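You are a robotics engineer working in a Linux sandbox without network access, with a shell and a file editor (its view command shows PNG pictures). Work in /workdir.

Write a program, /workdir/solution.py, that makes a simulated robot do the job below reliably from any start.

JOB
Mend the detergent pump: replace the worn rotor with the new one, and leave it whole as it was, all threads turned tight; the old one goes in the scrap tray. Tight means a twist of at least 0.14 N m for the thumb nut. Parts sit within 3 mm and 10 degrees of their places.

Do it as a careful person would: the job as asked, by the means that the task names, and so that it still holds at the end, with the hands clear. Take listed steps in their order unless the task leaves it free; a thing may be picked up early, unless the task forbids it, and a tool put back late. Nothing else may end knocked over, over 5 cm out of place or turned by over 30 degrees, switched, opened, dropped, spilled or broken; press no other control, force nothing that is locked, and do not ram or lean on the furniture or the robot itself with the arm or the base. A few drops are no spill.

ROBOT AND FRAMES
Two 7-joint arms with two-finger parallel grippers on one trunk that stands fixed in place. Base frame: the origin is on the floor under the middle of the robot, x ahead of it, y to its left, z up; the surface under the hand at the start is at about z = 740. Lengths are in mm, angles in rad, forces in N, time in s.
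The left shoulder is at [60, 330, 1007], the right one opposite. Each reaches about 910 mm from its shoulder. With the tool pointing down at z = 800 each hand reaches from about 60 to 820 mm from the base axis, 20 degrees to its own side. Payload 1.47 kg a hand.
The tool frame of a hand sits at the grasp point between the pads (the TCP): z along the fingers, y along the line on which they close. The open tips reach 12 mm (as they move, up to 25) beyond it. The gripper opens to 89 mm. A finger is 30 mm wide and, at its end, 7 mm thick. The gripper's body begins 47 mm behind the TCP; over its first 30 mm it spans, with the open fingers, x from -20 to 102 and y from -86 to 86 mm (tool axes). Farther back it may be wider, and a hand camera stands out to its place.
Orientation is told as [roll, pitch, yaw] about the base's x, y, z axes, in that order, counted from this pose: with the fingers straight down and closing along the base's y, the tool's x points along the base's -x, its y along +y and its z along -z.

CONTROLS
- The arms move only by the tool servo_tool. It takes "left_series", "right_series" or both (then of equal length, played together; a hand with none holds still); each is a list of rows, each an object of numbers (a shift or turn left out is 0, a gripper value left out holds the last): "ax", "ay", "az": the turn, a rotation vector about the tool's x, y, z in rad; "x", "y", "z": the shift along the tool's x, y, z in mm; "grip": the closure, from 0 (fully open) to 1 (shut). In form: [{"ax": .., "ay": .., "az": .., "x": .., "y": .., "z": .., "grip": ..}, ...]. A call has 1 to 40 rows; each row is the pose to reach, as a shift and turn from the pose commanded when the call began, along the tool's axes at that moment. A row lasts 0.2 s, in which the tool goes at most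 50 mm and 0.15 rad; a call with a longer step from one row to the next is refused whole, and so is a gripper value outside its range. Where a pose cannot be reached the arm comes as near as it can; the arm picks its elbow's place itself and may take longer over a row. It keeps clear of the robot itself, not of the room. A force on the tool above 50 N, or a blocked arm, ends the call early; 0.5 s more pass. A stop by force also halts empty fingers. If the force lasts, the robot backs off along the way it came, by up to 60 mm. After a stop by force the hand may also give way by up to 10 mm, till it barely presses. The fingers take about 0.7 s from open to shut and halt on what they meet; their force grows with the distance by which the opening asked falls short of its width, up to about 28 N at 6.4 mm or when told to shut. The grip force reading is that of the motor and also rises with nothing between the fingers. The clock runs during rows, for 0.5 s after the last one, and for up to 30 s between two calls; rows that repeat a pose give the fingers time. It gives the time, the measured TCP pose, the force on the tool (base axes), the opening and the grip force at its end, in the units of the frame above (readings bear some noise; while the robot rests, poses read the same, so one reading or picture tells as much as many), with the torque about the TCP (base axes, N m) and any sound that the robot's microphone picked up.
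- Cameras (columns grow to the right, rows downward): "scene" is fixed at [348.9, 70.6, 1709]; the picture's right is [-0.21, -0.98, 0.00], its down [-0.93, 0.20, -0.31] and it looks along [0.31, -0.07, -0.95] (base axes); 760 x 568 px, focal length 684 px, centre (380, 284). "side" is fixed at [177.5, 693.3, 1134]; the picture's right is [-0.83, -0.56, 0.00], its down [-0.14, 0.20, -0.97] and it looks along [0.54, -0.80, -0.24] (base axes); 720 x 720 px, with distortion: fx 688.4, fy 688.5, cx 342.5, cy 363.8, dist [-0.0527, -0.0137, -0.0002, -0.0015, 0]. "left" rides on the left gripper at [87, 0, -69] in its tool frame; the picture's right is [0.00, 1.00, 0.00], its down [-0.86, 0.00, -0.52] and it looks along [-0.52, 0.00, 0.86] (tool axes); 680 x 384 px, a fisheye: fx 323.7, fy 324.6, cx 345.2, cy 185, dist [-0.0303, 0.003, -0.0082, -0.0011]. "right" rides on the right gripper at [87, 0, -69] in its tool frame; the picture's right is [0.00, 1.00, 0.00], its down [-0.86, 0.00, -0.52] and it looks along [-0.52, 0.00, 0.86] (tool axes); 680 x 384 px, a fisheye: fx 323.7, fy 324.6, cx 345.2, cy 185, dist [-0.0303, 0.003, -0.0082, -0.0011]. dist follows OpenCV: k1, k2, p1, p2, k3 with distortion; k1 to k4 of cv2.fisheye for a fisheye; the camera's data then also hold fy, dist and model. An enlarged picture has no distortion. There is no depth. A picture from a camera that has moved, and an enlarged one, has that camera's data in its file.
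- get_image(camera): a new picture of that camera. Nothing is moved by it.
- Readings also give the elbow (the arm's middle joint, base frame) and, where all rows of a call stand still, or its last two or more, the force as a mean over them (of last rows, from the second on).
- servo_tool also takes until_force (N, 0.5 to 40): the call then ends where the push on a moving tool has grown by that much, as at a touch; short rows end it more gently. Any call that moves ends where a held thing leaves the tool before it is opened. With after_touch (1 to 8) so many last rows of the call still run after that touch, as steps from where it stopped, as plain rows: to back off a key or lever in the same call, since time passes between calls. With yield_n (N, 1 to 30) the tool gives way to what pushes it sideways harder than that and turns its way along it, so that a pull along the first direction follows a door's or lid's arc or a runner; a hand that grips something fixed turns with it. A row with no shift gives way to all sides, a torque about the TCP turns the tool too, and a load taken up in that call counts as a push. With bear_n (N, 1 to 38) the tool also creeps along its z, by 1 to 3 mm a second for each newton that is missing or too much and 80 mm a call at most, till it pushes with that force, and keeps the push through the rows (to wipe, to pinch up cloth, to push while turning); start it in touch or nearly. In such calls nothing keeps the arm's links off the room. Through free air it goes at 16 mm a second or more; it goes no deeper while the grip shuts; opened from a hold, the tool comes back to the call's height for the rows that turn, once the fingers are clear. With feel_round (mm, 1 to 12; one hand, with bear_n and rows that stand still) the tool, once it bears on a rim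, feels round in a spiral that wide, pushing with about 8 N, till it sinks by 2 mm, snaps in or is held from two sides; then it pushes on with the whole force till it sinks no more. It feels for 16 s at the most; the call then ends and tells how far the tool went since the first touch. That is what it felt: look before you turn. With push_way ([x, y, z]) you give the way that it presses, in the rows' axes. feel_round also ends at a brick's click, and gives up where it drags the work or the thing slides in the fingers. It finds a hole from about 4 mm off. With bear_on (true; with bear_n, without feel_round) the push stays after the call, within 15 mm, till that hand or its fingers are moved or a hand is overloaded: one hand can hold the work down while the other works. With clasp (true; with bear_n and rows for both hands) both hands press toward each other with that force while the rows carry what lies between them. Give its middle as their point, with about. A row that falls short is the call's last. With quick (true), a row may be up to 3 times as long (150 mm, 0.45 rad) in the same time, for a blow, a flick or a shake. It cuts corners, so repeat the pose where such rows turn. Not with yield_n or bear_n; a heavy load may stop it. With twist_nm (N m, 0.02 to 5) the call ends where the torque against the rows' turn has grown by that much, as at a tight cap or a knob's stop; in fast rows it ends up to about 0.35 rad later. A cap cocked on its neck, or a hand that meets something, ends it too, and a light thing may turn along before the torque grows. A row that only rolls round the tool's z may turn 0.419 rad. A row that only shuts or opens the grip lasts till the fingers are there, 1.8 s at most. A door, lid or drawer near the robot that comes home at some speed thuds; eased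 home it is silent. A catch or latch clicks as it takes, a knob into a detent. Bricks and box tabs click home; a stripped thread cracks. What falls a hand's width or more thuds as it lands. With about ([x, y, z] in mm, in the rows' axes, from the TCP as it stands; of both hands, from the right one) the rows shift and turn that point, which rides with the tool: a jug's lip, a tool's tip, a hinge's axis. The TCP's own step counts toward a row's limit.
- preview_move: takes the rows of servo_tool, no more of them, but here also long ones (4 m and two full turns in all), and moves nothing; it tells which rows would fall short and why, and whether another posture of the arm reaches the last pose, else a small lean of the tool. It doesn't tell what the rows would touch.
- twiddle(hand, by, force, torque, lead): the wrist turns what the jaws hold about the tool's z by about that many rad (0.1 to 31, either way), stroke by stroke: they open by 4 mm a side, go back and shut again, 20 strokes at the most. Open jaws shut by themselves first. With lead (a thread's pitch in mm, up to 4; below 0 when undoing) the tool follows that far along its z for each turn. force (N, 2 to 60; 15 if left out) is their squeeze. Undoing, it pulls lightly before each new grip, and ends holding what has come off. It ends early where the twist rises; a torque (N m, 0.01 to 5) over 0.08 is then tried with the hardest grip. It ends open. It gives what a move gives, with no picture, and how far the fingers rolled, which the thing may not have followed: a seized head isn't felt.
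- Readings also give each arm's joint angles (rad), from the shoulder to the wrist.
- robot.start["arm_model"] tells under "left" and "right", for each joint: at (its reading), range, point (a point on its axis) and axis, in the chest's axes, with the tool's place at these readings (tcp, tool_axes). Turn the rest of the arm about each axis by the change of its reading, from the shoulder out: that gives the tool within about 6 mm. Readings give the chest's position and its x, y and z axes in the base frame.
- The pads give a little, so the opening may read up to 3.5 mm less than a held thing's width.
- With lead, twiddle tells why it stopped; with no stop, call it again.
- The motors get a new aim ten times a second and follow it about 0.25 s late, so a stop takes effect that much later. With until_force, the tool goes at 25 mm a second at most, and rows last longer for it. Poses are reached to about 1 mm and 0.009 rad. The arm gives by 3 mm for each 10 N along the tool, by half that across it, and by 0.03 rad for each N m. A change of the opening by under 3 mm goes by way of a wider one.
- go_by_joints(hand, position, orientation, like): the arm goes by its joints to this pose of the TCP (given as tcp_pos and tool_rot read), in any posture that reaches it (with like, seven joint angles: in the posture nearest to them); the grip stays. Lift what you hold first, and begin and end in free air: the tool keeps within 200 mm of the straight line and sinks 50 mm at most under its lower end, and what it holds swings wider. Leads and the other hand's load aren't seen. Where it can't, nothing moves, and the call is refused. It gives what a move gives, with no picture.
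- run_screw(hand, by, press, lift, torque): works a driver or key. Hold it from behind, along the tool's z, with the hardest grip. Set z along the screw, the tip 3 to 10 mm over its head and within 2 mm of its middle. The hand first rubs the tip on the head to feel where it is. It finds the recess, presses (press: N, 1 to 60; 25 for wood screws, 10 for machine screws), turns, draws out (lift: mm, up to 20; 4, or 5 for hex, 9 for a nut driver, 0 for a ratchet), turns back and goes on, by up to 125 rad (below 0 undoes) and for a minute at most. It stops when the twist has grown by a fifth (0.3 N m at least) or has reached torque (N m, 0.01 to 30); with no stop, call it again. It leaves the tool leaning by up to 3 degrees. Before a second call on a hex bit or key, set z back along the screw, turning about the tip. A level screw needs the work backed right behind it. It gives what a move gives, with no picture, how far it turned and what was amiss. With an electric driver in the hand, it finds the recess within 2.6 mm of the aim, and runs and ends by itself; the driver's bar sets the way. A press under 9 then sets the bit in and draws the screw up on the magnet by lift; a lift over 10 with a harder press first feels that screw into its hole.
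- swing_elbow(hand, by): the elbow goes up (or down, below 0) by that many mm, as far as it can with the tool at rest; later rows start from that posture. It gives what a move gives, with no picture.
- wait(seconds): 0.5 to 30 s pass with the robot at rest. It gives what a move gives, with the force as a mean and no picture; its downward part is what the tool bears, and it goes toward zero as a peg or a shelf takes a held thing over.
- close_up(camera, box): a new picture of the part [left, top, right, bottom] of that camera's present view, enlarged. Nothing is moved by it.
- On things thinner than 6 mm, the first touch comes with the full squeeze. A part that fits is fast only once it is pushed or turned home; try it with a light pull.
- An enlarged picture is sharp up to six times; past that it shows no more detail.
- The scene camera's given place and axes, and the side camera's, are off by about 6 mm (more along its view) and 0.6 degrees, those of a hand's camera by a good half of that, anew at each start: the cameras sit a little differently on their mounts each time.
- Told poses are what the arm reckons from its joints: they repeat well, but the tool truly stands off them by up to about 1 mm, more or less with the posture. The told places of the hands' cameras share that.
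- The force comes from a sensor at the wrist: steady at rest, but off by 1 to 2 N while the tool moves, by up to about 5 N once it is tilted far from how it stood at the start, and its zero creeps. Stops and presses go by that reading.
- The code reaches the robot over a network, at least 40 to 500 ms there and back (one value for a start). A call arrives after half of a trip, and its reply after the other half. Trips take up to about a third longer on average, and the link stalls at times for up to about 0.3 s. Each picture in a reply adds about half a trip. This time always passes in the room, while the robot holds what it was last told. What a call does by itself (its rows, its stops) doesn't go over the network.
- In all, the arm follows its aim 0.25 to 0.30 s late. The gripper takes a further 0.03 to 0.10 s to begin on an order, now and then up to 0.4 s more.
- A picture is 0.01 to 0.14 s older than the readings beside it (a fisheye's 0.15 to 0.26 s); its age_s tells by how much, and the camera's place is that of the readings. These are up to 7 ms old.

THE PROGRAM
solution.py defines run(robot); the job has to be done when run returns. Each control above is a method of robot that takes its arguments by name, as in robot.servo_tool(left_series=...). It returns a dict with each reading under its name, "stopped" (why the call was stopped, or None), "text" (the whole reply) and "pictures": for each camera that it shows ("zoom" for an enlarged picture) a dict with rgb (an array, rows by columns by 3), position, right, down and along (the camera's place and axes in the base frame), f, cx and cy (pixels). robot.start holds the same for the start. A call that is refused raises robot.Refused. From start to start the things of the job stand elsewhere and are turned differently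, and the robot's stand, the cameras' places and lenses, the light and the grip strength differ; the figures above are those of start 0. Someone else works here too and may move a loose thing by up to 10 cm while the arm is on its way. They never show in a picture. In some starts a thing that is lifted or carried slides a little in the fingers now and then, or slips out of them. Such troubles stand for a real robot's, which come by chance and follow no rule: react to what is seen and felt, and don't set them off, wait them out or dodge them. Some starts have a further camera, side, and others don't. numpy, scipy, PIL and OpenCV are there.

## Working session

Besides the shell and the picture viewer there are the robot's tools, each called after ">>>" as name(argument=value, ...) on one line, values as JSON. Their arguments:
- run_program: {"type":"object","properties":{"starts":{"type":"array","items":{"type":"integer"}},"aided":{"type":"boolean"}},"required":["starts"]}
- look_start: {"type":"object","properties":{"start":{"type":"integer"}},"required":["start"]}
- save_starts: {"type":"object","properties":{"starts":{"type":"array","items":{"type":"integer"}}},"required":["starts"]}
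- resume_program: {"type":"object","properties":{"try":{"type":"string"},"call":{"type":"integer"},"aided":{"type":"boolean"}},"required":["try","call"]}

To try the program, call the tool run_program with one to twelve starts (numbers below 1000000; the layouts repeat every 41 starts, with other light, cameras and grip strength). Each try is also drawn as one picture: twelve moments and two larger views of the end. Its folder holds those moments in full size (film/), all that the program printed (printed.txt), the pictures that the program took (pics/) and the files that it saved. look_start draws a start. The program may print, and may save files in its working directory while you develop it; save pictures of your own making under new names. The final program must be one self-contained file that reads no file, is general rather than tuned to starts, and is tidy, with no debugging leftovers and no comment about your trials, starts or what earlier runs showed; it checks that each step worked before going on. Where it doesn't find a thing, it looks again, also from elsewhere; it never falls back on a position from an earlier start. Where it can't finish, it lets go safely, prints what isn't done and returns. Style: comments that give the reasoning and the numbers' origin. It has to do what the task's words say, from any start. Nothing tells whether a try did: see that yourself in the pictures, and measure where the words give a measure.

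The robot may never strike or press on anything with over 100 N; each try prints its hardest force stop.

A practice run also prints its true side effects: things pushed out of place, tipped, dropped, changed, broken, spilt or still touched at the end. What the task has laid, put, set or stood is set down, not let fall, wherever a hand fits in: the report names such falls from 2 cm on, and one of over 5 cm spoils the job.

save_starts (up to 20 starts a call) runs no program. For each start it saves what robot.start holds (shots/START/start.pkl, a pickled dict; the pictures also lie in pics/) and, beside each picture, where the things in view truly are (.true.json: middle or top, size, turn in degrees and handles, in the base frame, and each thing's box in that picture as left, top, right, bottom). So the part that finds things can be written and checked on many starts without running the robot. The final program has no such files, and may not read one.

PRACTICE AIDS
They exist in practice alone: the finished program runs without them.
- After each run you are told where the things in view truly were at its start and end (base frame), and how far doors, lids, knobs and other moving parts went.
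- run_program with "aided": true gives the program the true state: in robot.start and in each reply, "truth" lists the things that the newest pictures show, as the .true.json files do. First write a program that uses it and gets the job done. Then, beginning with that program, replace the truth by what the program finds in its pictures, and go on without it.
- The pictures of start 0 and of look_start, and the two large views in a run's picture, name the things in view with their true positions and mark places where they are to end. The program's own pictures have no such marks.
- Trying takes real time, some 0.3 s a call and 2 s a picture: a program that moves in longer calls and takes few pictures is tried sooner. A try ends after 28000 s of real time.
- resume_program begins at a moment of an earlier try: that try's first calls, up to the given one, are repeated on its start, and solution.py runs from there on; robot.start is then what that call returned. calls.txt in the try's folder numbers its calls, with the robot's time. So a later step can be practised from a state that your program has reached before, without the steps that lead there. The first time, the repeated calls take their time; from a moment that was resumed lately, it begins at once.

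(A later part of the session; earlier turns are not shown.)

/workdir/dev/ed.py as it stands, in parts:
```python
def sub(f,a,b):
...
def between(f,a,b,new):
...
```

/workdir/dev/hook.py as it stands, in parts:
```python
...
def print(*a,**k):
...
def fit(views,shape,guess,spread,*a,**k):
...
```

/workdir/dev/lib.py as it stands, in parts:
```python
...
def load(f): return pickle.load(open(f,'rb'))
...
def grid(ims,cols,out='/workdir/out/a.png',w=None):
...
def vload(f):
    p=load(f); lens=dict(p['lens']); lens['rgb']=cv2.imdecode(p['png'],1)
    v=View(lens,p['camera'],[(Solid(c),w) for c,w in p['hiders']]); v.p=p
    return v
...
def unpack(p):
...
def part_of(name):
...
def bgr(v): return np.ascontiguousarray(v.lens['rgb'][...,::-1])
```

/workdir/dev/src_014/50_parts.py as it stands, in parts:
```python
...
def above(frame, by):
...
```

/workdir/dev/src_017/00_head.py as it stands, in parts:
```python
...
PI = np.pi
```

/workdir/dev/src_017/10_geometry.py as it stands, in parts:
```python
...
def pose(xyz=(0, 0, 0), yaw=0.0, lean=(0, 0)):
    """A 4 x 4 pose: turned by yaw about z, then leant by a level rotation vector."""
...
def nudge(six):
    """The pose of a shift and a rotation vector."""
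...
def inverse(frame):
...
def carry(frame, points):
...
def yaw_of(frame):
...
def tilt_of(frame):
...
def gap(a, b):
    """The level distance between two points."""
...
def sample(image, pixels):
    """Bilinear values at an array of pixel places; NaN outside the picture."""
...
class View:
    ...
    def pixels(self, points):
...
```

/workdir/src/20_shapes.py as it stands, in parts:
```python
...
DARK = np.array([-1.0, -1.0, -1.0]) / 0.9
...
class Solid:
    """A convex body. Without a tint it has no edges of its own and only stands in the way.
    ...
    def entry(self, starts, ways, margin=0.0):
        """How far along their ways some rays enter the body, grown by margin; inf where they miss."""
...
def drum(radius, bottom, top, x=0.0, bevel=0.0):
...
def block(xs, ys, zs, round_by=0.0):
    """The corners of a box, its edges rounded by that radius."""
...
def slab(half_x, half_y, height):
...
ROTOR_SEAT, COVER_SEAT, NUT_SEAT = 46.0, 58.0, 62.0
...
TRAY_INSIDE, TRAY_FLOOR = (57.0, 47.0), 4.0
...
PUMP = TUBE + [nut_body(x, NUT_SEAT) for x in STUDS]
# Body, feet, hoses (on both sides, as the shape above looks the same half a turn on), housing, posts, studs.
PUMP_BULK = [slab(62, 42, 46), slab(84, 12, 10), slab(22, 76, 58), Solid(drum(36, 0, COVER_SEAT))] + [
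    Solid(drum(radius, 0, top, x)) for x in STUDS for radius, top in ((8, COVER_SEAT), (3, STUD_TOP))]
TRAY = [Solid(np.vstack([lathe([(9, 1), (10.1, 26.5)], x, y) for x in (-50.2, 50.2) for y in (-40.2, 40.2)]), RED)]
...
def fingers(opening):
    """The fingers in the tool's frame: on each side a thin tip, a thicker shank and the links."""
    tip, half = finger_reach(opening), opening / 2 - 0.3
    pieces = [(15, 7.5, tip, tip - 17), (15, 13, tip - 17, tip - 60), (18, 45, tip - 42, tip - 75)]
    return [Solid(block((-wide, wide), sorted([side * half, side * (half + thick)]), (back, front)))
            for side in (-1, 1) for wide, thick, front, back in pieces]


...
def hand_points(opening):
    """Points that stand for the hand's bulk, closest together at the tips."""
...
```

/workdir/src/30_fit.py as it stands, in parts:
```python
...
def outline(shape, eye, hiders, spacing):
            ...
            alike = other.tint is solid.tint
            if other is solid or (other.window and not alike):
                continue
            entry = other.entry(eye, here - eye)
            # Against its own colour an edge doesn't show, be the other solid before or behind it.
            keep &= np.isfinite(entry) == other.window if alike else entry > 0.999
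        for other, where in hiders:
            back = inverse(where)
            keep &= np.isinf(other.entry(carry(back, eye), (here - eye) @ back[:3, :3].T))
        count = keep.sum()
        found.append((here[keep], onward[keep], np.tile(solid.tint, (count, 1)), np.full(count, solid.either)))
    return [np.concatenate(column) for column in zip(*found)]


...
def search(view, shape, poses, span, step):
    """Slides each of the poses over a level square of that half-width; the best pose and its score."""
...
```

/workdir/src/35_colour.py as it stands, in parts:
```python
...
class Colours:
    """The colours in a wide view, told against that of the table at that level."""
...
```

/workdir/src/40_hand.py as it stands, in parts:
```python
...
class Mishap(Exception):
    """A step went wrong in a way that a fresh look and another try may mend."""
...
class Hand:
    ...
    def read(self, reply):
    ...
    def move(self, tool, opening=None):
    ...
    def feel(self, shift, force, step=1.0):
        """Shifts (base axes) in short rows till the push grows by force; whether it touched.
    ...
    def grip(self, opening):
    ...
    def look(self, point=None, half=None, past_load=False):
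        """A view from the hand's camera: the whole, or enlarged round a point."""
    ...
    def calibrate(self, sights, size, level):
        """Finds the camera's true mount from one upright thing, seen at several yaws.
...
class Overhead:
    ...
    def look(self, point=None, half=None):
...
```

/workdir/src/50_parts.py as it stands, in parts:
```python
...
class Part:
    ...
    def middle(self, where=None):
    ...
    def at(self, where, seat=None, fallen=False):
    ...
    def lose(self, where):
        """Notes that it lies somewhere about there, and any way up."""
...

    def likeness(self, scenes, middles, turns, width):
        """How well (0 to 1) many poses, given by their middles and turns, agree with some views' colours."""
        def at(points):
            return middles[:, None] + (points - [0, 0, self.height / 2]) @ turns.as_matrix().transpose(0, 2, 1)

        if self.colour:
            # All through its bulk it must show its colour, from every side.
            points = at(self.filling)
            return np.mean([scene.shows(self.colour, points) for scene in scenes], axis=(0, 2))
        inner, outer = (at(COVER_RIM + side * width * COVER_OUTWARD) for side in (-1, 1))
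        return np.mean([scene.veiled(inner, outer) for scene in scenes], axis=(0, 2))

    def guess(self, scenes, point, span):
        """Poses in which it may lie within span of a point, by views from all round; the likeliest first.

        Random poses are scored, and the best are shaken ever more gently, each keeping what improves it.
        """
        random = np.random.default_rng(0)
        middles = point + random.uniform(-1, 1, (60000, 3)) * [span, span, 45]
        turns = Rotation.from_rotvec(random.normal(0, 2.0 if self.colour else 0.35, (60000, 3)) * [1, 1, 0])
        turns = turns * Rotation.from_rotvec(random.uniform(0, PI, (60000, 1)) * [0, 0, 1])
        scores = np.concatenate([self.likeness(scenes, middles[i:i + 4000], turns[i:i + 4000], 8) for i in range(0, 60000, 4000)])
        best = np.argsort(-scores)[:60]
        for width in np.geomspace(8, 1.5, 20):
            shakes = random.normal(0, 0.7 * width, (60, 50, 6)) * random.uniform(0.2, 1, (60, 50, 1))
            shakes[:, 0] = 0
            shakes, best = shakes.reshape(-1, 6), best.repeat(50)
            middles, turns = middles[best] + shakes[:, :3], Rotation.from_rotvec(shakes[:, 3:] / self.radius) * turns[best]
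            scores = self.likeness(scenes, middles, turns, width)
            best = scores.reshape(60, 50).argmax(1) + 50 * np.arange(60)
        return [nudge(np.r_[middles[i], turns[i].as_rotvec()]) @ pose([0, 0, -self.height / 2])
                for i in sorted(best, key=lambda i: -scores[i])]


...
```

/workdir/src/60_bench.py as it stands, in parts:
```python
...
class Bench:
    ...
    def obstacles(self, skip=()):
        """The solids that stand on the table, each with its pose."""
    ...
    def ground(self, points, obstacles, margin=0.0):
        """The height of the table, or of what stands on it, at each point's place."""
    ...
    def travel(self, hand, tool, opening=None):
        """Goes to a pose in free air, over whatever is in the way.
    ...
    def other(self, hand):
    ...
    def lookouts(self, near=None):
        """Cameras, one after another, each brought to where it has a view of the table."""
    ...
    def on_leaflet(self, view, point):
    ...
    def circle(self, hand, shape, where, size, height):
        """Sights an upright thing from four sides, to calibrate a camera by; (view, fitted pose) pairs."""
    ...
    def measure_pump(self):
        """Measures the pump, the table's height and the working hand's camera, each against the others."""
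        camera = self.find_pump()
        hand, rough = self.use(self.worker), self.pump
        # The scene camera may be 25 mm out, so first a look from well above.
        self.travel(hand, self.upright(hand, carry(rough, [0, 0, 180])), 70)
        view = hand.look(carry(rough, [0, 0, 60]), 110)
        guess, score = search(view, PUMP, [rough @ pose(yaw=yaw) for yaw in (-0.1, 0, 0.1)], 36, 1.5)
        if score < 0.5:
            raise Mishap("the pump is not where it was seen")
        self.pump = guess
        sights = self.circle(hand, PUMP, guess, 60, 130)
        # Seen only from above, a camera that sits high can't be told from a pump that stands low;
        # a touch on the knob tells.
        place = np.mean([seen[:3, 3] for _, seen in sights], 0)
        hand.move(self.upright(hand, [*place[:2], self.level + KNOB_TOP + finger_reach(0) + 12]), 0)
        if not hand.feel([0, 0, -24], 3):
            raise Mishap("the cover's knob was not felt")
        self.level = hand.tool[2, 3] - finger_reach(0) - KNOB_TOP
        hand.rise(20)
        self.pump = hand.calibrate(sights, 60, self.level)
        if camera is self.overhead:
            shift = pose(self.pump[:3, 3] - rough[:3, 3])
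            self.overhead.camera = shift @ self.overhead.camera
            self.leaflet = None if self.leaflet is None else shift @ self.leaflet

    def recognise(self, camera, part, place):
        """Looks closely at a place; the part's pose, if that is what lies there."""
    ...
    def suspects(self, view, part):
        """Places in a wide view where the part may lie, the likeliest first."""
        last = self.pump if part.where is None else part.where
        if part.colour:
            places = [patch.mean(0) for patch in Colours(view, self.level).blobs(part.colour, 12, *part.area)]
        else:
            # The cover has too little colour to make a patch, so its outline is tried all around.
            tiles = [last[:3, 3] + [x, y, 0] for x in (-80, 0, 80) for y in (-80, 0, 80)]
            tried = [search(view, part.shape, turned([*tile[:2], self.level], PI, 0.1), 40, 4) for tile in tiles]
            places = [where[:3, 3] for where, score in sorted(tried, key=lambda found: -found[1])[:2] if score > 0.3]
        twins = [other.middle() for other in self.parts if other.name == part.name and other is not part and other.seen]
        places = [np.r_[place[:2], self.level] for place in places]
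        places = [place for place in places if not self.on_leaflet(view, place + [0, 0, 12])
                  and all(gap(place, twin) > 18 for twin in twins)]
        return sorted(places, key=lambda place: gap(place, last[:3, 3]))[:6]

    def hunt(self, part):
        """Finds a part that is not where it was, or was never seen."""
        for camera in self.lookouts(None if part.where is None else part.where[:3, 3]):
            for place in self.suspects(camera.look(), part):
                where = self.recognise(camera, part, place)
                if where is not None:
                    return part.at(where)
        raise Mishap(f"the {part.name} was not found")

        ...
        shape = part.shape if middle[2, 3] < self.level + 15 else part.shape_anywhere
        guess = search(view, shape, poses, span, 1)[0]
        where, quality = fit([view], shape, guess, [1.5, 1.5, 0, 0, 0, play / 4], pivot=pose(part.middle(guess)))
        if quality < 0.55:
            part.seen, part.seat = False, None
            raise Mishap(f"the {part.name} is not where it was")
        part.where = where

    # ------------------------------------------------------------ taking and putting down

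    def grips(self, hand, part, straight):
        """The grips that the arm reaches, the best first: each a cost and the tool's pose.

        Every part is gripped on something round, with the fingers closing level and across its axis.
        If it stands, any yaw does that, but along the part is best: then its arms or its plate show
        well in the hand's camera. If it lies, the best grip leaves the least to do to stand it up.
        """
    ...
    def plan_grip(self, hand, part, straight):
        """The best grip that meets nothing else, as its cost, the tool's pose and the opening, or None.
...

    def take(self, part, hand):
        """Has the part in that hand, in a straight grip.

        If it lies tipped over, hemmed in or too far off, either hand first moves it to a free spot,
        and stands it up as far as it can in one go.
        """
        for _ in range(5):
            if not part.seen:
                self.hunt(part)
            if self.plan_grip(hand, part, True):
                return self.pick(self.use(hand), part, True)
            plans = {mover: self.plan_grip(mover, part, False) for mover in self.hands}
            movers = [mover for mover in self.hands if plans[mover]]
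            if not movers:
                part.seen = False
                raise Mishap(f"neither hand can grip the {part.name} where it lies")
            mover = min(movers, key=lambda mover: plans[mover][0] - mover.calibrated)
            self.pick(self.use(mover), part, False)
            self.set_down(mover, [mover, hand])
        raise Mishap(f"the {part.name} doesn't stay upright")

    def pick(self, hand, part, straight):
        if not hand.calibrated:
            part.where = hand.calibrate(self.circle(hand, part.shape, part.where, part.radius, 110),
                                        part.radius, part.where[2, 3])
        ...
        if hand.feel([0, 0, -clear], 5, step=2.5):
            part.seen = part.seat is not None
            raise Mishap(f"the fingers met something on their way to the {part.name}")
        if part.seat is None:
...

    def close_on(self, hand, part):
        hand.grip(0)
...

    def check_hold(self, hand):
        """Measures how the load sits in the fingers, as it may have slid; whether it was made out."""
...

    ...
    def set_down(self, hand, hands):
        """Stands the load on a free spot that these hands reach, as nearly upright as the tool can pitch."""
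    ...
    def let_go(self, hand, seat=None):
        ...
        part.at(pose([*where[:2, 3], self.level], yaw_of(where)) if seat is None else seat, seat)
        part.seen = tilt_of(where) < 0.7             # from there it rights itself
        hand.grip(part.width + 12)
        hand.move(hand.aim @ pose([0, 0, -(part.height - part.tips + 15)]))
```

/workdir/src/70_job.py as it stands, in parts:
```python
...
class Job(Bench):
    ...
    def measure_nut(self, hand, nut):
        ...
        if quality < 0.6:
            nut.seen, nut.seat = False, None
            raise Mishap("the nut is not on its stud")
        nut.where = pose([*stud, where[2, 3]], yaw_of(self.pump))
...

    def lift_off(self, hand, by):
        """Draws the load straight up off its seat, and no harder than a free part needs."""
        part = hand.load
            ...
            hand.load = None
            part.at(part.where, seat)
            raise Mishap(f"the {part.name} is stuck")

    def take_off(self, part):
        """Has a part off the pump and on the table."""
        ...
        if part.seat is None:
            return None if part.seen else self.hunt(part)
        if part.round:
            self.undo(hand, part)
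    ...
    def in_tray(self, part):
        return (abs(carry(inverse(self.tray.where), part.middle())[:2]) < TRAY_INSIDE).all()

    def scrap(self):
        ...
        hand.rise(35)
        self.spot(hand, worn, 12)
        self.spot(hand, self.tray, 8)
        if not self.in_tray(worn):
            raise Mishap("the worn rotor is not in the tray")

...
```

```bash
cd /workdir && cat > dev/t15.py <<'E'
exec(open('/workdir/dev/lib.py').read())
ims=[]
for f in ('43/fell2','48/fell2','44/fell3'):
    d=load('runs/018_start%s.pkl'%f); print(d['true']['centre'])
    for k in range(4):
        v=unpack(d['wide'][k]); im=bgr(v); m=Colours(v,740).masks[part_of(d['name']).colour]>0
        im[m]=(0.5*im[m]+[0,0,127]).astype(np.uint8); p=v.pixels(np.array(d['true']['centre'],float)); cv2.circle(im,tuple(int(x) for x in p),25,(0,255,0),1)
        ims.append(im[:,120:560]); print([t['centre'] for t in d['wide'][k]['truth'] if t['name']==d['true']['name'] and 'centre' in t])
grid(ims,4)
E
python dev/t15.py
```

```text
[615.0, 303.0, 748.0]
[[615.0, 303.0, 748.0], [614.0, 144.0, 750.0]]
[[615.0, 303.0, 748.0], [614.0, 144.0, 750.0]]
[[615.0, 303.0, 748.0], [614.0, 144.0, 750.0]]
[[615.0, 303.0, 748.0], [614.0, 144.0, 750.0]]
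[597.0, 503.0, 750.0]
[[597.0, 503.0, 750.0], [545.0, 151.0, 810.0]]
[[597.0, 503.0, 750.0], [545.0, 151.0, 810.0]]
[[597.0, 503.0, 750.0], [545.0, 151.0, 810.0]]
[[597.0, 503.0, 750.0], [545.0, 151.0, 810.0]]
[568.0, 211.0, 752.0]
[[568.0, 211.0, 752.0]]
[[568.0, 211.0, 752.0]]
[[568.0, 211.0, 752.0]]
[[568.0, 211.0, 752.0]]
```

View /workdir/out/a.png

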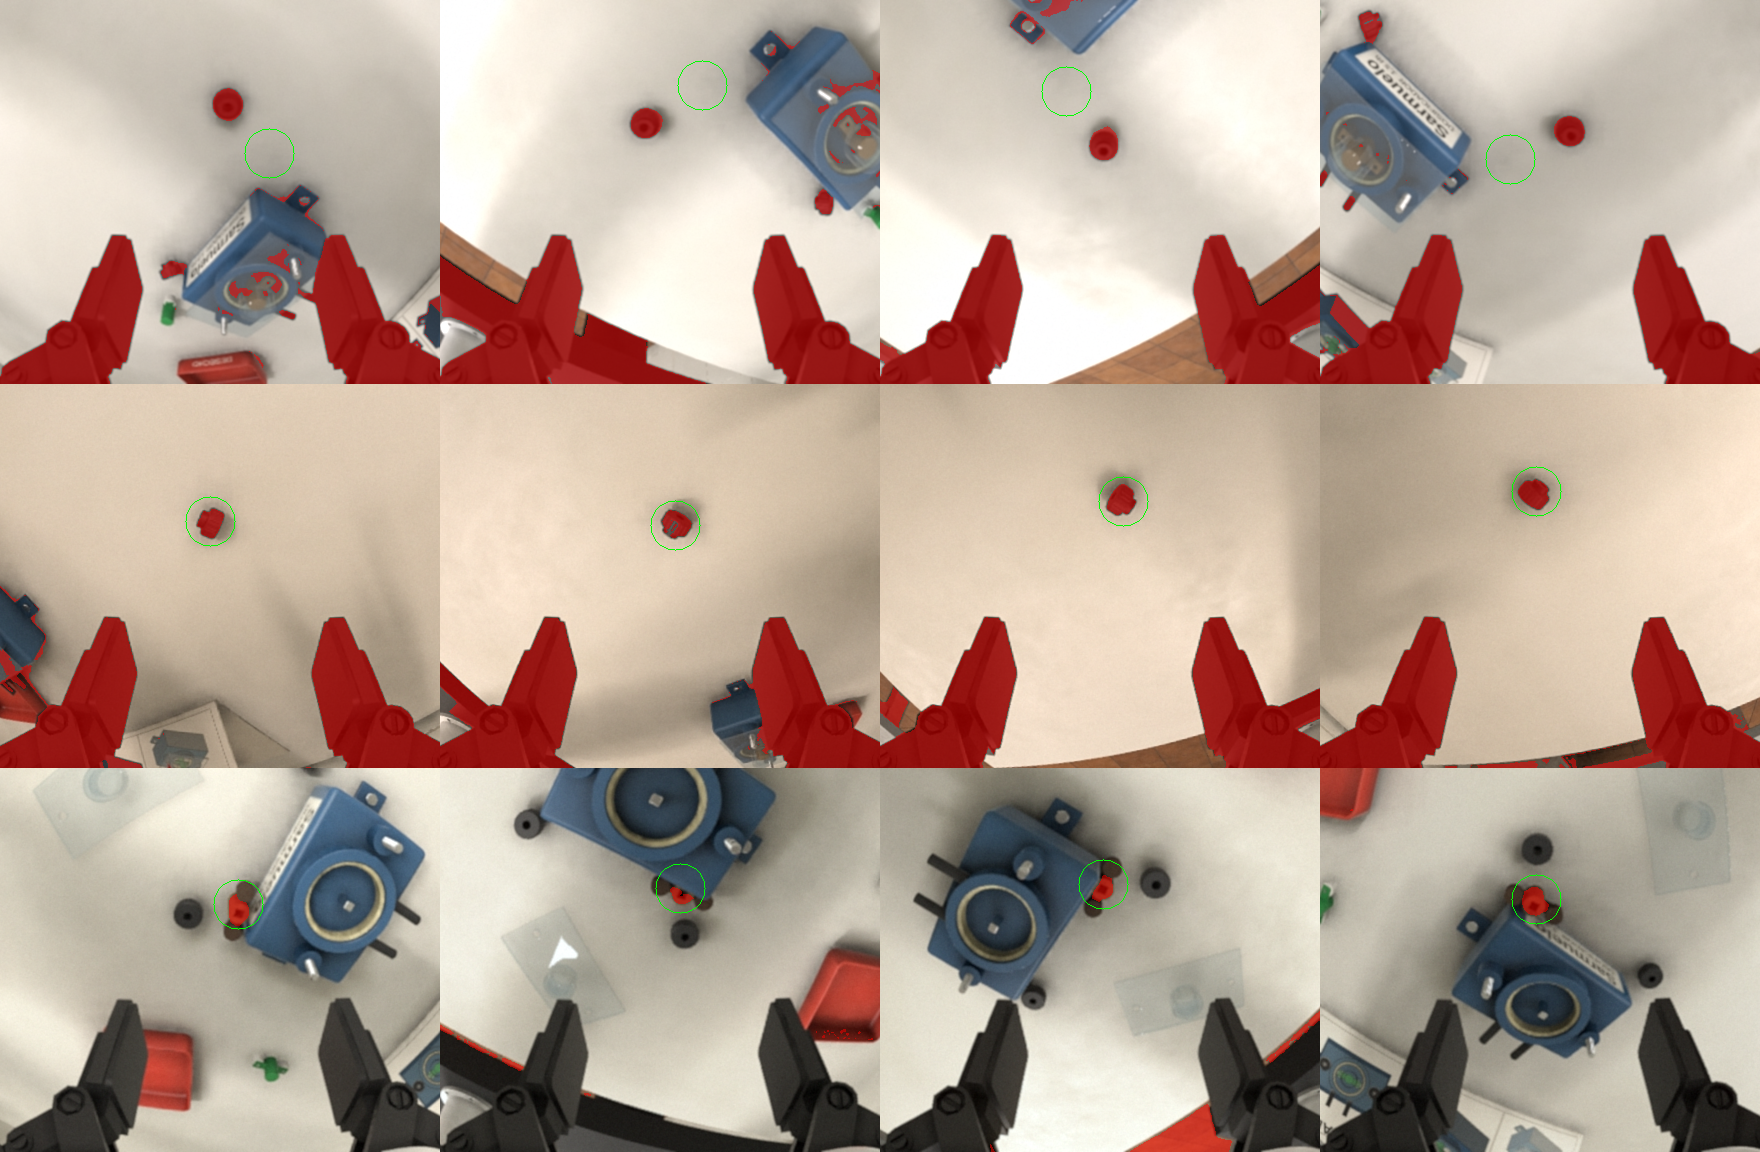

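```bash
cd /workdir && cat > dev/t16.py <<'E'
exec(open('/workdir/dev/lib.py').read())
import time
only=sys.argv[1] if len(sys.argv)>1 else ''
class B(Bench):
    def __init__(s,d):
        s.level,s.pump,s.leaflet,s.hands,s.parts=d['level'],d['pump'],None,[],[]
        for n,w,seen in d['parts']:
            if seen and n!='scrap tray': p=part_of(n); p.at(w); s.parts.append(p)
def flip(part,w): return w@pose([0,0,part.pivot])@nudge([0,0,0,PI,0,0])@pose([0,0,-part.pivot])
for f in sorted(glob.glob('runs/018_*/fell*.pkl')):
    d=load(f); b=B(d)
    if only not in d['name']+f: continue
    part=part_of(d['name']); part.pivot={'c':2,'t':11}.get(d['name'][0],12); c=np.array(d['true']['centre'],float)
    wide=[unpack(p) for p in d['wide']]; near=[unpack(p) for p in d['near']]
    for v in near: v.hiders=v.hiders+[(PUMP_BULK[0],b.pump)]
    t0=time.time(); scenes=[Colours(v,d['level']) for v in wide]
    G=part.guess(scenes,np.r_[c[:2]+[20,-15],d['level']+45],80); t1=time.time()
    G=[g for g in G if gap(part.middle(g),c)<20]
    if not G: print(f,'none'); continue
    m=part.middle(G[0])
    K=[]
    for g in G:
        if all(np.linalg.norm(carry(g,part.spine[[0,-1]])-carry(k,part.spine[[0,-1]]))>5 or (not part.round and abs(g[:3,0]@k[:3,0])<0.95) for k in K): K.append(g)
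    K=K[:20]
    K+=[pose(m,yaw)@nudge([0,0,0,tilt,0,0])@pose([0,0,-part.height/2]) for tilt in (0,PI/2) for yaw in (np.arange(0,PI,PI/6) if tilt or not part.round else [0])] if part.colour else []
    R=[]
    for g in K:
        for g2 in (g,flip(part,g)):
            w=g2
            for reach in (5,1.5): w,q=fit(near,part.shape_anywhere,w,[3,3,3,0.3,0.3,0 if part.round else 0.3],reach,w@pose([0,0,part.height/2]))
            pts=carry(w,part.corners); cl=(pts[:,2]-b.ground(pts,b.obstacles())).min()
            R.append((q-0.03*min(abs(cl),8),q,cl,w))
    R.sort(key=lambda r:-r[0]); t2=time.time()
    print(f[9:-4],d['name'],'T z%.0f t%d'%(c[2]-740,d['true']['tilt']),'n',len(K),'%.0f+%.0fs'%(t1-t0,t2-t1),' | '.join('m%.2f q%.2f c%.1f d%.1f t%.0f'%(m,q,cl,np.linalg.norm(part.middle(w)-c),np.degrees(tilt_of(w))) for m,q,cl,w in R[:1]+[r for r in R if abs(tilt_of(r[3])-tilt_of(R[0][3]))>0.5][:1]),'hits',sum(r[0]>R[0][0]-0.05 for r in R),flush=True)
E
(python dev/t16.py start1 > out/a.txt & python dev/t16.py start4 > out/b.txt; wait); cat out/a.txt out/b.txt
```

```text
start16/fell1 thumb nut T z8 t180 n 22 2+10s m0.92 q0.95 c0.9 d0.9 t179 | m0.68 q0.83 c-4.8 d5.1 t1 hits 5
start16/fell2 thumb nut T z8 t180 n 26 2+12s m0.95 q0.99 c1.1 d1.2 t179 | m0.73 q0.87 c-4.7 d4.9 t1 hits 4
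start16/fell3 cover T z23 t12 n 10 4+8s m0.64 q0.68 c1.1 d1.1 t12 | m0.30 q0.51 c-7.1 d16.9 t168 hits 9
start17/fell1 thumb nut T z76 t0 n 27 2+1s m-0.03 q0.00 c1.0 d2.0 t102 | m-0.05 q0.00 c1.8 d1.3 t140 hits 3
start17/fell2 thumb nut T z10 t90 n 24 2+14s m0.91 q0.92 c0.3 d0.7 t90 | m0.46 q0.49 c-1.1 d2.0 t120 hits 1
start18/fell1 thumb nut T z8 t0 n 27 2+14s m0.81 q0.81 c0.3 d0.4 t1 | m0.60 q0.60 c0.1 d5.5 t133 hits 7
start18/fell2 cover T z17 t6 n 15 4+10s m0.60 q0.84 c-44.6 d1.1 t6 | m0.32 q0.56 c-44.6 d17.0 t174 hits 10
start19/fell1 thumb nut T z70 t0 n 24 2+8s m1.00 q1.00 c-0.0 d0.6 t1 | m0.89 q0.89 c0.1 d5.3 t130 hits 8
start19/fell2 thumb nut T z8 t0 n 27 2+12s m0.98 q0.98 c0.1 d0.4 t0 | m0.81 q0.99 c5.8 d5.7 t179 hits 6
start19/fell3 worn rotor T z57 t109 n 32 2+2s m-0.24 q0.00 c-23.0 d2.0 t111 | m-0.24 q0.00 c-27.1 d3.0 t69 hits 64
start41/fell1 thumb nut T z10 t54 n 25 2+13s m0.74 q0.76 c0.6 d0.8 t53 | m0.65 q0.66 c0.4 d5.1 t129 hits 9
start41/fell2 thumb nut T z8 t0 n 25 2+12s m0.89 q0.90 c0.4 d0.7 t0 | m0.71 q0.89 c6.2 d6.0 t179 hits 7
start41/fell3 cover T z11 t180 n 9 4+6s m0.79 q0.82 c1.1 d0.7 t180 | m0.32 q0.56 c19.0 d18.9 t0 hits 9
start42/fell1 thumb nut T z8 t0 n 27 2+13s m0.87 q0.88 c0.5 d0.7 t0 | m0.70 q0.89 c6.2 d6.3 t179 hits 8
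start42/fell2 thumb nut T z8 t180 n 25 2+11s m0.92 q0.96 c1.3 d1.4 t179 | m0.70 q0.83 c-4.6 d4.5 t1 hits 7
start42/fell3 cover T z11 t180 n 7 5+6s m0.54 q0.58 c1.2 d1.4 t180 | m0.15 q0.39 c19.2 d19.4 t0 hits 6
start43/fell1 thumb nut T z10 t54 n 27 2+13s m0.89 q0.92 c0.8 d0.8 t53 | m0.78 q0.80 c0.7 d5.2 t128 hits 9
runs/018_start43/fell2.pkl none
runs/018_start43/fell3.pkl none
start44/fell1 thumb nut T z8 t0 n 27 2+12s m0.94 q0.94 c0.1 d1.0 t0 | m0.77 q0.95 c6.0 d5.6 t180 hits 6
start44/fell2 thumb nut T z8 t0 n 25 2+11s m0.92 q0.93 c0.4 d0.6 t0 | m0.76 q0.94 c6.1 d5.7 t179 hits 9
start44/fell3 worn rotor T z12 t180 n 32 2+18s m0.96 q0.99 c1.2 d1.6 t180 | m0.33 q0.36 c0.9 d1.6 t1 hits 4
start44/fell4 new rotor T z8 t89 n 32 2+20s m0.73 q0.76 c1.1 d1.1 t89 | m0.21 q0.26 c-1.6 d5.2 t161 hits 2
start45/fell1 thumb nut T z76 t0 n 27 2+1s m-0.01 q0.00 c0.2 d3.5 t139 | m-0.04 q0.00 c1.3 d6.5 t80 hits 2
start45/fell2 thumb nut T z8 t0 n 27 2+12s m0.96 q0.96 c0.2 d0.4 t0 | m0.79 q0.97 c6.1 d5.9 t180 hits 6
start45/fell3 cover T z19 t8 n 11 4+8s m0.74 q0.78 c1.3 d1.3 t8 | m0.32 q0.56 c-10.2 d16.7 t172 hits 6
start46/fell1 thumb nut T z70 t0 n 24 2+3s m0.96 q0.98 c0.6 d0.6 t1 | m0.79 q0.98 c6.3 d6.3 t179 hits 5
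start46/fell2 thumb nut T z8 t0 n 22 2+10s m0.93 q0.96 c1.0 d0.9 t0 | m0.76 q0.97 c6.9 d6.7 t180 hits 7
start47/fell1 thumb nut T z70 t0 n 22 2+1s m-0.00 q0.00 c0.1 d5.1 t90 | m-0.01 q0.00 c0.4 d2.2 t51 hits 18
start47/fell2 thumb nut T z10 t54 n 25 2+12s m0.87 q0.88 c0.4 d0.3 t54 | m0.74 q0.75 c0.3 d5.8 t127 hits 5
start47/fell3 cover T z12 t176 n 4 4+2s m0.79 q0.82 c1.1 d1.0 t176 | m0.31 q0.55 c16.1 d19.1 t4 hits 4
start48/fell1 thumb nut T z70 t0 n 23 2+7s m0.97 q0.98 c0.3 d0.3 t0 | m0.81 q0.98 c5.7 d5.6 t178 hits 5
start48/fell2 thumb nut T z10 t90 n 27 2+14s m0.83 q0.83 c0.2 d0.4 t90 | m0.48 q0.50 c-0.6 d2.1 t134 hits 7
runs/018_start48/fell3.pkl none
```

```bash
cd /workdir && cat > /tmp/e4.py <<'E'
exec(open('/workdir/dev/ed.py').read())
sub('30_fit.py','''            keep &= np.isinf(other.entry(carry(back, eye), (here - eye) @ back[:3, :3].T))
''','''            entry = other.entry(carry(back, eye), (here - eye) @ back[:3, :3].T)
            # The black fingers spoil an edge from behind as well.
            keep &= np.isinf(entry) if other.tint is DARK else entry > 1
''')
sub('20_shapes.py','''sorted([side * half, side * (half + thick)]), (back, front)))''','''sorted([side * half, side * (half + thick)]), (back, front)), DARK)''')
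# hoses on one side only
sub('20_shapes.py','''# Body, feet, hoses (on both sides, as the shape above looks the same half a turn on), housing, posts, studs.
PUMP_BULK = [slab(62, 42, 46), slab(84, 12, 10), slab(22, 76, 58), Solid(drum(36, 0, COVER_SEAT))] + [
''','''HOSES = np.array([[x, y, 52] for x in (-12, 12) for y in (50, 60, 70)], float)
# Body, feet, hoses, housing, posts and studs.
PUMP_BULK = [slab(62, 42, 46), slab(84, 12, 10), Solid(block((-18, 18), (0, 76), (0, 56))), Solid(drum(36, 0, COVER_SEAT))] + [
''')
E
python /tmp/e4.py; sed -i 's/\[(Solid(c),w) for c,w in p\[/[(Solid(c,DARK),w) for c,w in p[/g' dev/lib.py
cat > dev/t17.py <<'E'
exec(open('/workdir/dev/lib.py').read())
d=load('runs/018_start48/fell3.pkl'); ims=[]
print(np.degrees(yaw_of(d['pump'])))
for k in range(4):
    v=unpack(d['near'][k]); im=bgr(v)
    for s,col in ((1,(0,255,0)),(-1,(0,0,255))):
        for p in v.pixels(carry(d['pump'],HOSES*[1,s,1])): cv2.circle(im,tuple(int(x) for x in p),3,col,-1)
    for p in v.pixels(carry(d['pump'],PUMP_BULK[0].corners)): cv2.circle(im,tuple(int(x) for x in p),3,(255,255,0),-1)
    ims.append(im)
grid(ims,2)
E
python dev/t17.py
```

```text
89.86880735615073
```

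View /workdir/out/a.png

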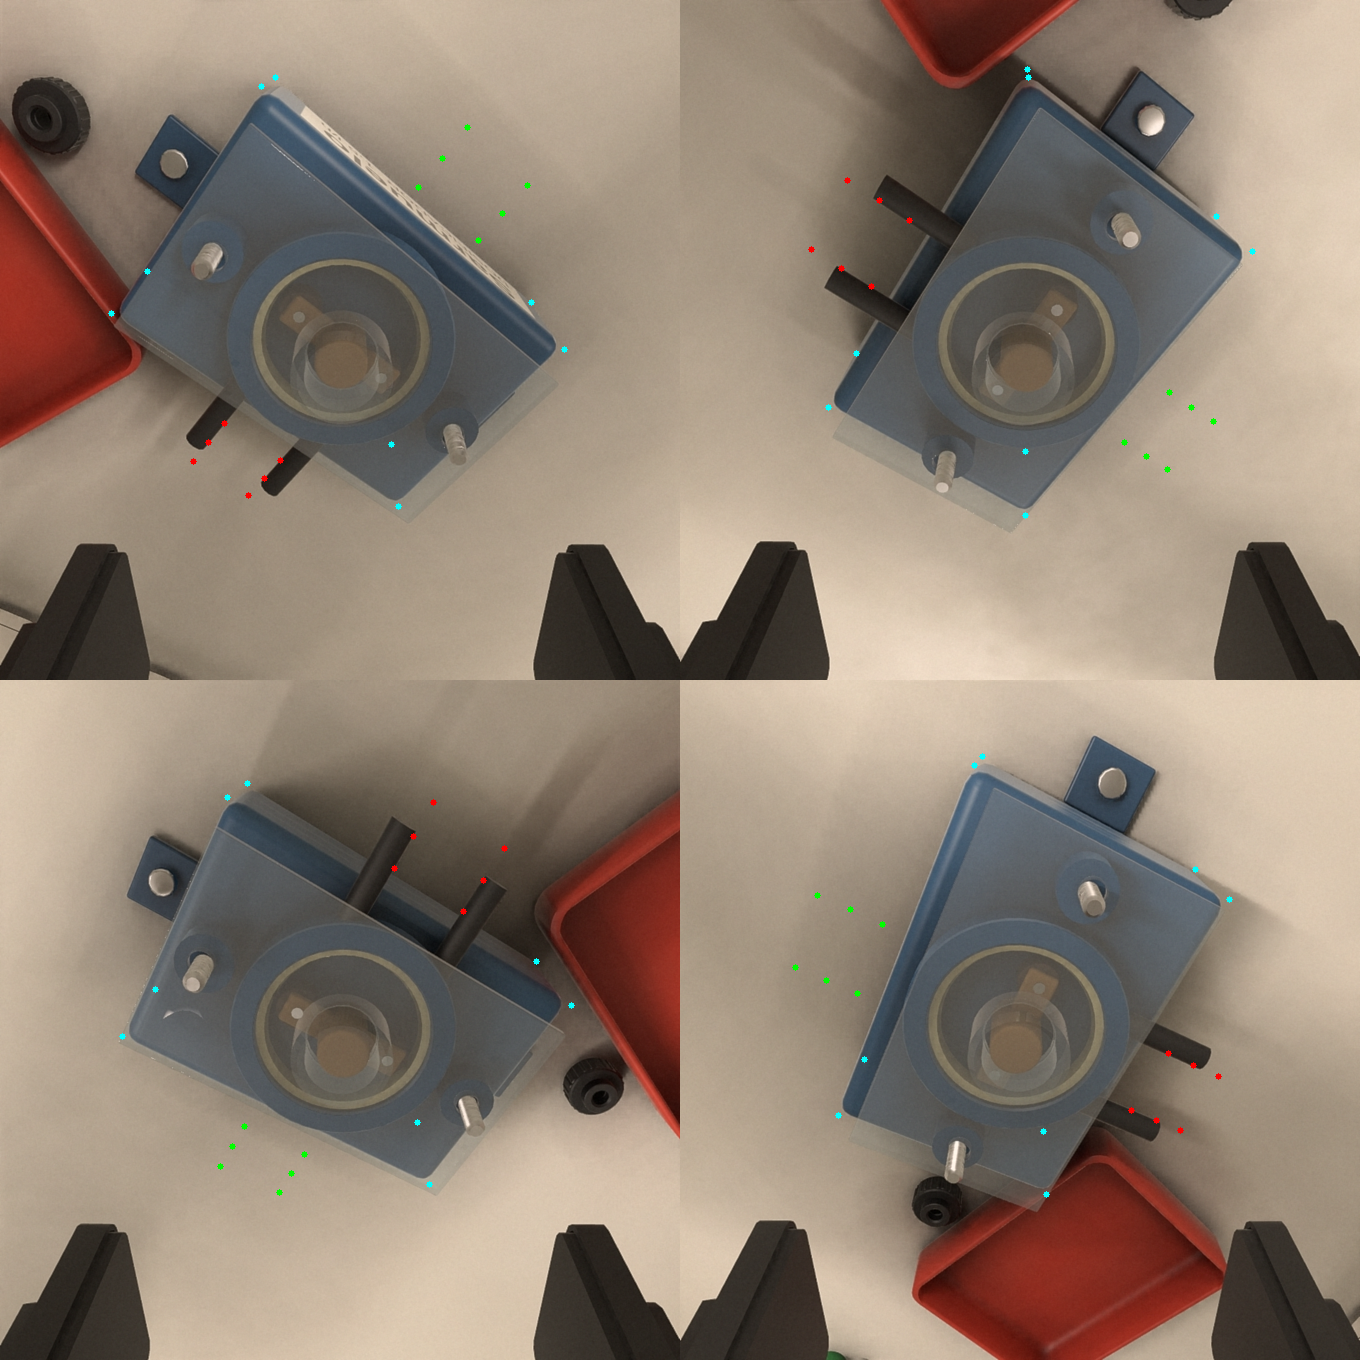

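```bash
cd /workdir && cat > /tmp/e5.py <<'E'
exec(open('/workdir/dev/ed.py').read())
sub('20_shapes.py','for x in (-12, 12) for y in (50, 60, 70)','for x in (-15, 15) for y in (48, 53, 58)')
sub('20_shapes.py','block((-18, 18), (0, 76), (0, 56))','block((-20, 20), (0, 65), (0, 56))')
sub('60_bench.py','''        self.pump = hand.calibrate(sights, 60, self.level)
''','''        pump = hand.calibrate(sights, 60, self.level)
        # Its shape looks the same half a turn on, but for the black hoses.
        self.pump = pump @ pose(yaw=min((0, PI), key=lambda yaw: np.nanmean(
            [sample(view.log, view.pixels(carry(seen @ pose(yaw=yaw), HOSES))) for view, seen in sights])))
''')
between('60_bench.py','    def hunt(self','    # ------------------------------------------------------------ taking and putting down','''    def examine(self, part, place):
        """Looks round a place from all sides; the part's pose, whichever way up it lies there, or None."""
        hand = self.use(min((hand for hand in self.hands if hand.calibrated), key=lambda hand: gap(hand.shoulder, place)))
        scenes = [Colours(view, self.level) for view in self.around(hand, place, 170)]
        # The cover may have dropped back over the studs, where its edges are lost among the pump's.
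        seats = [self.pump @ pose([0, 0, COVER_SEAT])] if part is self.cover else []
        guesses = [where for where in part.guess(scenes, place + [0, 0, 45], 80, seats) if self.vacant(part, part.middle(where))]
        for _ in range(2):
            if not guesses:
                break
            middle = part.middle(guesses[0])
            views = self.around(hand, middle, 115, (middle, part.radius + 15))
            for view in views:
                view.hiders.append((PUMP_BULK[0], self.pump))
            tried = [part.settle(views, where) for where in part.variants(guesses)]
            # A nut looks much the same upside down, but then it would hover, or be sunk in the table.
            where, quality = max(tried, key=lambda found: found[1] - 0.03 * min(abs(self.hover(part, found[0])), 8))
            if quality > 0.5:
                return where
            guesses = [where for where in guesses if gap(part.middle(where), middle) > 20]
        return None

    def hover(self, part, where):
        """How far over the table, or over what stands on it, a part in that pose is."""
        corners = carry(where, part.corners)
        return (corners[:, 2] - self.ground(corners, self.obstacles([part]))).min()

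    def vacant(self, part, point):
        """Whether a point is clear of the part's twin, if it has one."""
        return all(gap(point, twin.middle()) > 16 for twin in self.parts if twin.name == part.name and twin is not part and twin.seen)

    def hunt(self, part):
        """Finds a part that is not where it was, or was never seen."""
        examined = []
        for camera in self.lookouts(None if part.where is None else part.where[:3, 3]):
            places = self.suspects(camera.look(), part)
            for place in [] if part.fallen else places:
                where = self.recognise(camera, part, place)
                if where is not None:
                    return part.at(where)
            # What was merely moved is likely to show upright from elsewhere, so the overhead camera comes first.
            if part is self.tray or not part.fallen and camera is not self.overhead:
                continue
            for place in places + [self.pump[:3, 3]] * (camera is self.overhead):
                if all(gap(place, done) > 55 for done in examined) and min(gap(place, hand.shoulder) for hand in self.hands) < 850:
                    examined.append(place)
                    where = self.examine(part, place)
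                    if where is not None:
                        stands = tilt_of(where) < 0.06 and abs(where[2, 3] - self.level) < 2.5
                        return part.at(pose([*where[:2, 3], self.level], yaw_of(where)) if stands else where, fallen=not stands)
        raise Mishap(f"the {part.name} was not found")

    def spot(self, hand, part, span):
        """Measures an upright part afresh from near by; it must be within span of where it was."""
        view = hand.look(part.middle(), part.radius + span + 6, past_load=True)
        play = 0 if part.round else min(span / 40, 8 / part.radius)
        guess = search(view, part.shape, [part.where @ pose(yaw=yaw) for yaw in set(np.linspace(-play, play, 7))], span, 1)[0]
        where, quality = fit([view], part.shape, guess, [1.5, 1.5, 0, 0, 0, play / 4])
        if quality < 0.55:
            part.seen, part.seat = False, None
            raise Mishap(f"the {part.name} is not where it was")
        part.where = where

''')
sub('60_bench.py','''        twins = [other.middle() for other in self.parts if other.name == part.name and other is not part and other.seen]
        places = [np.r_[place[:2], self.level] for place in places]
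        places = [place for place in places if not self.on_leaflet(view, place + [0, 0, 12])
                  and all(gap(place, twin) > 18 for twin in twins)]
''','''        places = [np.r_[place[:2], self.level] for place in places]
        places = [place for place in places if self.vacant(part, place) and not self.on_leaflet(view, place + [0, 0, 12])]
''')
sub('50_parts.py','def guess(self, scenes, point, span):','def guess(self, scenes, point, span, likely):')
sub('50_parts.py','''        return [nudge(np.r_[middles[i], turns[i].as_rotvec()]) @ pose([0, 0, -self.height / 2])
                for i in sorted(best, key=lambda i: -scores[i])]
''','''        poses = np.array([nudge(np.r_[middles[i], turns[i].as_rotvec()]) @ pose([0, 0, -self.height / 2]) for i in best] + likely)
        scores = self.likeness(scenes, np.array([self.middle(where) for where in poses]), Rotation.from_matrix(poses[:, :3, :3]), 1.5)
        return poses[np.argsort(-scores)]

    def variants(self, guesses):
        """The poses worth fitting at the first guess's place: other guesses, upright, on its side, and each flipped."""
        middle, found = self.middle(guesses[0]), []
        rests = [pose(middle, yaw) @ nudge([0, 0, 0, tilt, 0, 0]) @ pose([0, 0, -self.height / 2])
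                 for tilt in (0, PI / 2) for yaw in np.arange(6) * PI / 6] if self.colour else []
        for where in [*rests, *guesses]:
            if gap(self.middle(where), middle) < 20 and all(
                    np.linalg.norm(carry(where - other, self.spine[[0, -1]])) > 5
                    or not self.round and abs(where[:3, 0] @ other[:3, 0]) < 0.95 for other in found):
                found.append(where)
        # It flips about its widest part, which then looks as before.
        waist = self.shape[self.name.endswith("rotor")].corners[:, 2].mean()
        return found[:24] + [where @ nudge([0, 0, 2 * waist, PI, 0, 0]) for where in found[:24]]

    def settle(self, views, where):
        """Fits a rough pose, free in every way; as for fit."""
        for reach in (5, 1.5):
            where, quality = fit(views, self.shape_anywhere, where, [3, 3, 3, 0.3, 0.3, 0 if self.round else 0.3],
                                 reach, where @ pose([0, 0, self.height / 2]))
        return where, quality
''')
between('60_bench.py','    def take(self','    def close_on(','''    def fetch(self, part, hand):
        """Has the part standing where that hand can take it with a straight grip.

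        If it lies tipped over, hemmed in or too far off, either hand moves it to a free spot, and
        stands it up as far as it can in one go.
        """
        for _ in range(6):
            if not part.seen:
                self.hunt(part)
            if not part.fallen and self.plan_grip(hand, part, True):
                return
            plans = {mover: self.plan_grip(mover, part, False) for mover in self.hands}
            movers = [mover for mover in self.hands if plans[mover]]
            if not movers:
                part.lose(part.where)
                raise Mishap(f"neither hand can grip the {part.name} where it lies")
            mover = min(movers, key=lambda mover: plans[mover][0] - mover.calibrated)
            self.pick(self.use(mover), part, False)
            self.lift_off(mover, 22 if part.where[2, 3] > self.level + 30 else 4)
            self.set_down(mover, [mover, hand])
        raise Mishap(f"the {part.name} doesn't stay upright")

    def take(self, part, hand):
        self.fetch(part, hand)
        self.pick(self.use(hand), part, True)

    def pick(self, hand, part, straight):
        # A fallen part has just been measured from all sides, and so has the cover on the pump.
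        measured = part.fallen or part is self.cover and part.seat is not None
        if not hand.calibrated and not measured:
            part.where = hand.calibrate(self.circle(hand, part.shape, part.where, part.radius, 110),
                                        part.radius, part.where[2, 3])
        for looks in range(4):
            plan = self.plan_grip(hand, part, straight)
            if plan is None:
                raise Mishap(f"the {part.name} is out of the {hand.side} hand's reach")
            (_, tool, opening), middle = plan, part.middle()
            # From the grip up to where the tips are 6 mm over the part.
            clear = carry(part.where, part.corners)[:, 2].max() - carry(tool, hand_points(round(opening)))[:, 2].min() + 6
            off = inverse(above(tool, clear + 25)) @ hand.aim
            if looks and np.linalg.norm(off[:3, 3]) < 12 and Rotation.from_matrix(off[:3, :3]).magnitude() < 0.3:
                break
            self.travel(hand, above(tool, clear + 25), opening)
            if not measured:
                self.spot(hand, part, 12)
        hand.move(above(tool, clear), opening)
        if hand.feel([0, 0, -clear], 5, step=2.5):
            part.doubt()
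            raise Mishap(f"the fingers met something on their way to the {part.name}")
        if part.seat is None and not measured:
            # It may have been moved since the last look.
            self.spot(hand, part, 5)
            if gap(part.middle(), middle) > 3:
                raise Mishap(f"the {part.name} has shifted")
        self.close_on(hand, part)

''')
sub('60_bench.py','''            part.seen = part.seat is not None
            raise Mishap(f"the fingers missed''','''            part.doubt()
            raise Mishap(f"the fingers missed''')
sub('50_parts.py','''    def likeness(''','''    def doubt(self):
        """Notes that the fingers may have knocked it, unless it is fitted."""
        if self.seat is None:
            self.lose(self.where)

    def likeness(''')
sub('60_bench.py','''        part.seen = tilt_of(where) < 0.7             # from there it rights itself
''','''        if tilt_of(where) > 0.45:                    # up to there it rights itself
            part.lose(where)
''')
# lift_off moves to Bench
s=open('/workdir/src/70_job.py').read()
a=s.index('    def lift_off('); b=s.index('    def take_off(')
lo=s[a:b]; open('/workdir/src/70_job.py','w').write(s[:a]+s[b:])
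lo=lo.replace('straight up off its seat','straight up').replace('part.at(part.where, seat)','part.seat = seat\n            part.doubt()')
sub('60_bench.py','    def check_hold(',lo+'    def check_hold(')
sub('70_job.py','            return None if part.seen else self.hunt(part)\n','            return self.fetch(part, hand)\n')
sub('70_job.py','''        return (abs(carry(inverse(self.tray.where), part.middle())[:2]) < TRAY_INSIDE).all()''','''        return (abs(carry(inverse(self.tray.where), part.middle())) < [*TRAY_INSIDE, 26]).all()''')
sub('70_job.py','''        self.spot(hand, worn, 12)
        self.spot(hand, self.tray, 8)
        if not self.in_tray(worn):''','''        self.spot(hand, self.tray, 8)
        self.spot(hand, worn, 12)
        if not self.in_tray(worn):''')
sub('70_job.py','''            nut.seen, nut.seat = False, None
''','''            nut.lose(nut.where)
''')
E
python /tmp/e5.py; cat > dev/t16.py <<'E'
exec(open('/workdir/dev/lib.py').read())
import time
only=sys.argv[1] if len(sys.argv)>1 else ''
class H: calibrated=True; shoulder=np.zeros(3); load=None
class B(Bench):
    def __init__(s,d,part):
        s.level,s.pump,s.leaflet,s.hands,s.parts,s.d=d['level'],pose(d['pump'][:3,3],yaw_of(d['pump'])%PI-PI),None,[H()],[part],d
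        s.cover=part if part.name=='cover' else None
        for n,w,seen in d['parts']:
            if seen and n!='scrap tray': p=part_of(n); p.at(w); s.parts.append(p)
    def use(s,h): return h
    def around(s,h,pt,dist,look=()):
        if look: s.off.append(round(gap(pt,s.d['true']['centre'])))
        return [unpack(p) for p in s.d['near' if look else 'wide']]
for f in sorted(glob.glob('runs/018_*/fell*.pkl')):
    d=load(f)
    if only not in d['name']+f: continue
    part=part_of(d['name']); b=B(d,part); b.off=[]; c=np.array(d['true']['centre'],float); t0=time.time()
    w=b.examine(part,np.r_[c[:2]+[20,-15],d['level']])
    print(f[9:-4],d['name'],'T z%.0f t%d'%(c[2]-740,d['true']['tilt']),'%.0fs'%(time.time()-t0),b.off,w is not None and 'd%.1f t%.0f h%.1f'%(np.linalg.norm(part.middle(w)-c),np.degrees(tilt_of(w)),b.hover(part,w)),flush=True)
E
(python dev/t16.py start1 > out/a.txt 2>&1 & python dev/t16.py start4 > out/b.txt 2>&1; wait); cat out/a.txt out/b.txt
```

```text
start16/fell1 thumb nut T z8 t180 9s [1] d0.9 t179 h0.9
start16/fell2 thumb nut T z8 t180 11s [2] d1.2 t179 h1.1
start16/fell3 cover T z23 t12 12s [0] d1.1 t12 h1.1
start17/fell1 thumb nut T z76 t0 13s [1] d0.3 t0 h6.4
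start17/fell2 thumb nut T z10 t90 13s [1] d0.7 t90 h0.3
start18/fell1 thumb nut T z8 t0 13s [5] d0.4 t1 h0.3
start18/fell2 cover T z17 t6 15s [1] d1.1 t6 h1.5
start19/fell1 thumb nut T z70 t0 10s [1] d0.6 t1 h-0.0
start19/fell2 thumb nut T z8 t0 12s [2] d0.4 t0 h0.1
start19/fell3 worn rotor T z57 t109 17s [2] d1.6 t109 h-13.9
start41/fell1 thumb nut T z10 t54 11s [1] d0.8 t53 h0.6
start41/fell2 thumb nut T z8 t0 11s [3] d0.7 t0 h0.4
start41/fell3 cover T z11 t180 10s [1] d0.7 t180 h1.1
start42/fell1 thumb nut T z8 t0 12s [2] d0.7 t0 h0.5
start42/fell2 thumb nut T z8 t180 10s [2] d1.4 t179 h1.3
start42/fell3 cover T z11 t180 10s [0] d1.4 t180 h1.2
start43/fell1 thumb nut T z10 t54 11s [1] d0.8 t53 h0.8
start43/fell2 thumb nut T z8 t180 7s [53] False
start43/fell3 cover T z69 t0 5s [0] d1.3 t0 h5.1
start44/fell1 thumb nut T z8 t0 12s [3] d1.0 t0 h0.1
start44/fell2 thumb nut T z8 t0 10s [3] d0.6 t0 h0.4
start44/fell3 worn rotor T z12 t180 16s [2] d1.7 t180 h1.2
start44/fell4 new rotor T z8 t89 16s [2] d1.1 t89 h1.1
start45/fell1 thumb nut T z76 t0 12s [2] d0.3 t0 h6.4
start45/fell2 thumb nut T z8 t0 12s [3] d0.4 t0 h0.2
start45/fell3 cover T z19 t8 12s [1] d1.3 t8 h1.3
start46/fell1 thumb nut T z70 t0 10s [1] d0.6 t0 h0.6
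start46/fell2 thumb nut T z8 t0 10s [3] d0.9 t0 h1.1
start47/fell1 thumb nut T z70 t0 11s [1] d0.4 t1 h0.4
start47/fell2 thumb nut T z10 t54 13s [2] d0.4 t54 h0.4
start47/fell3 cover T z12 t176 6s [1] d1.0 t176 h1.1
start48/fell1 thumb nut T z70 t0 10s [1] d0.4 t0 h0.2
start48/fell2 thumb nut T z10 t90 14s [2] d0.4 t90 h0.2
start48/fell3 cover T z69 t0 5s [2] d1.1 t0 h4.9
```

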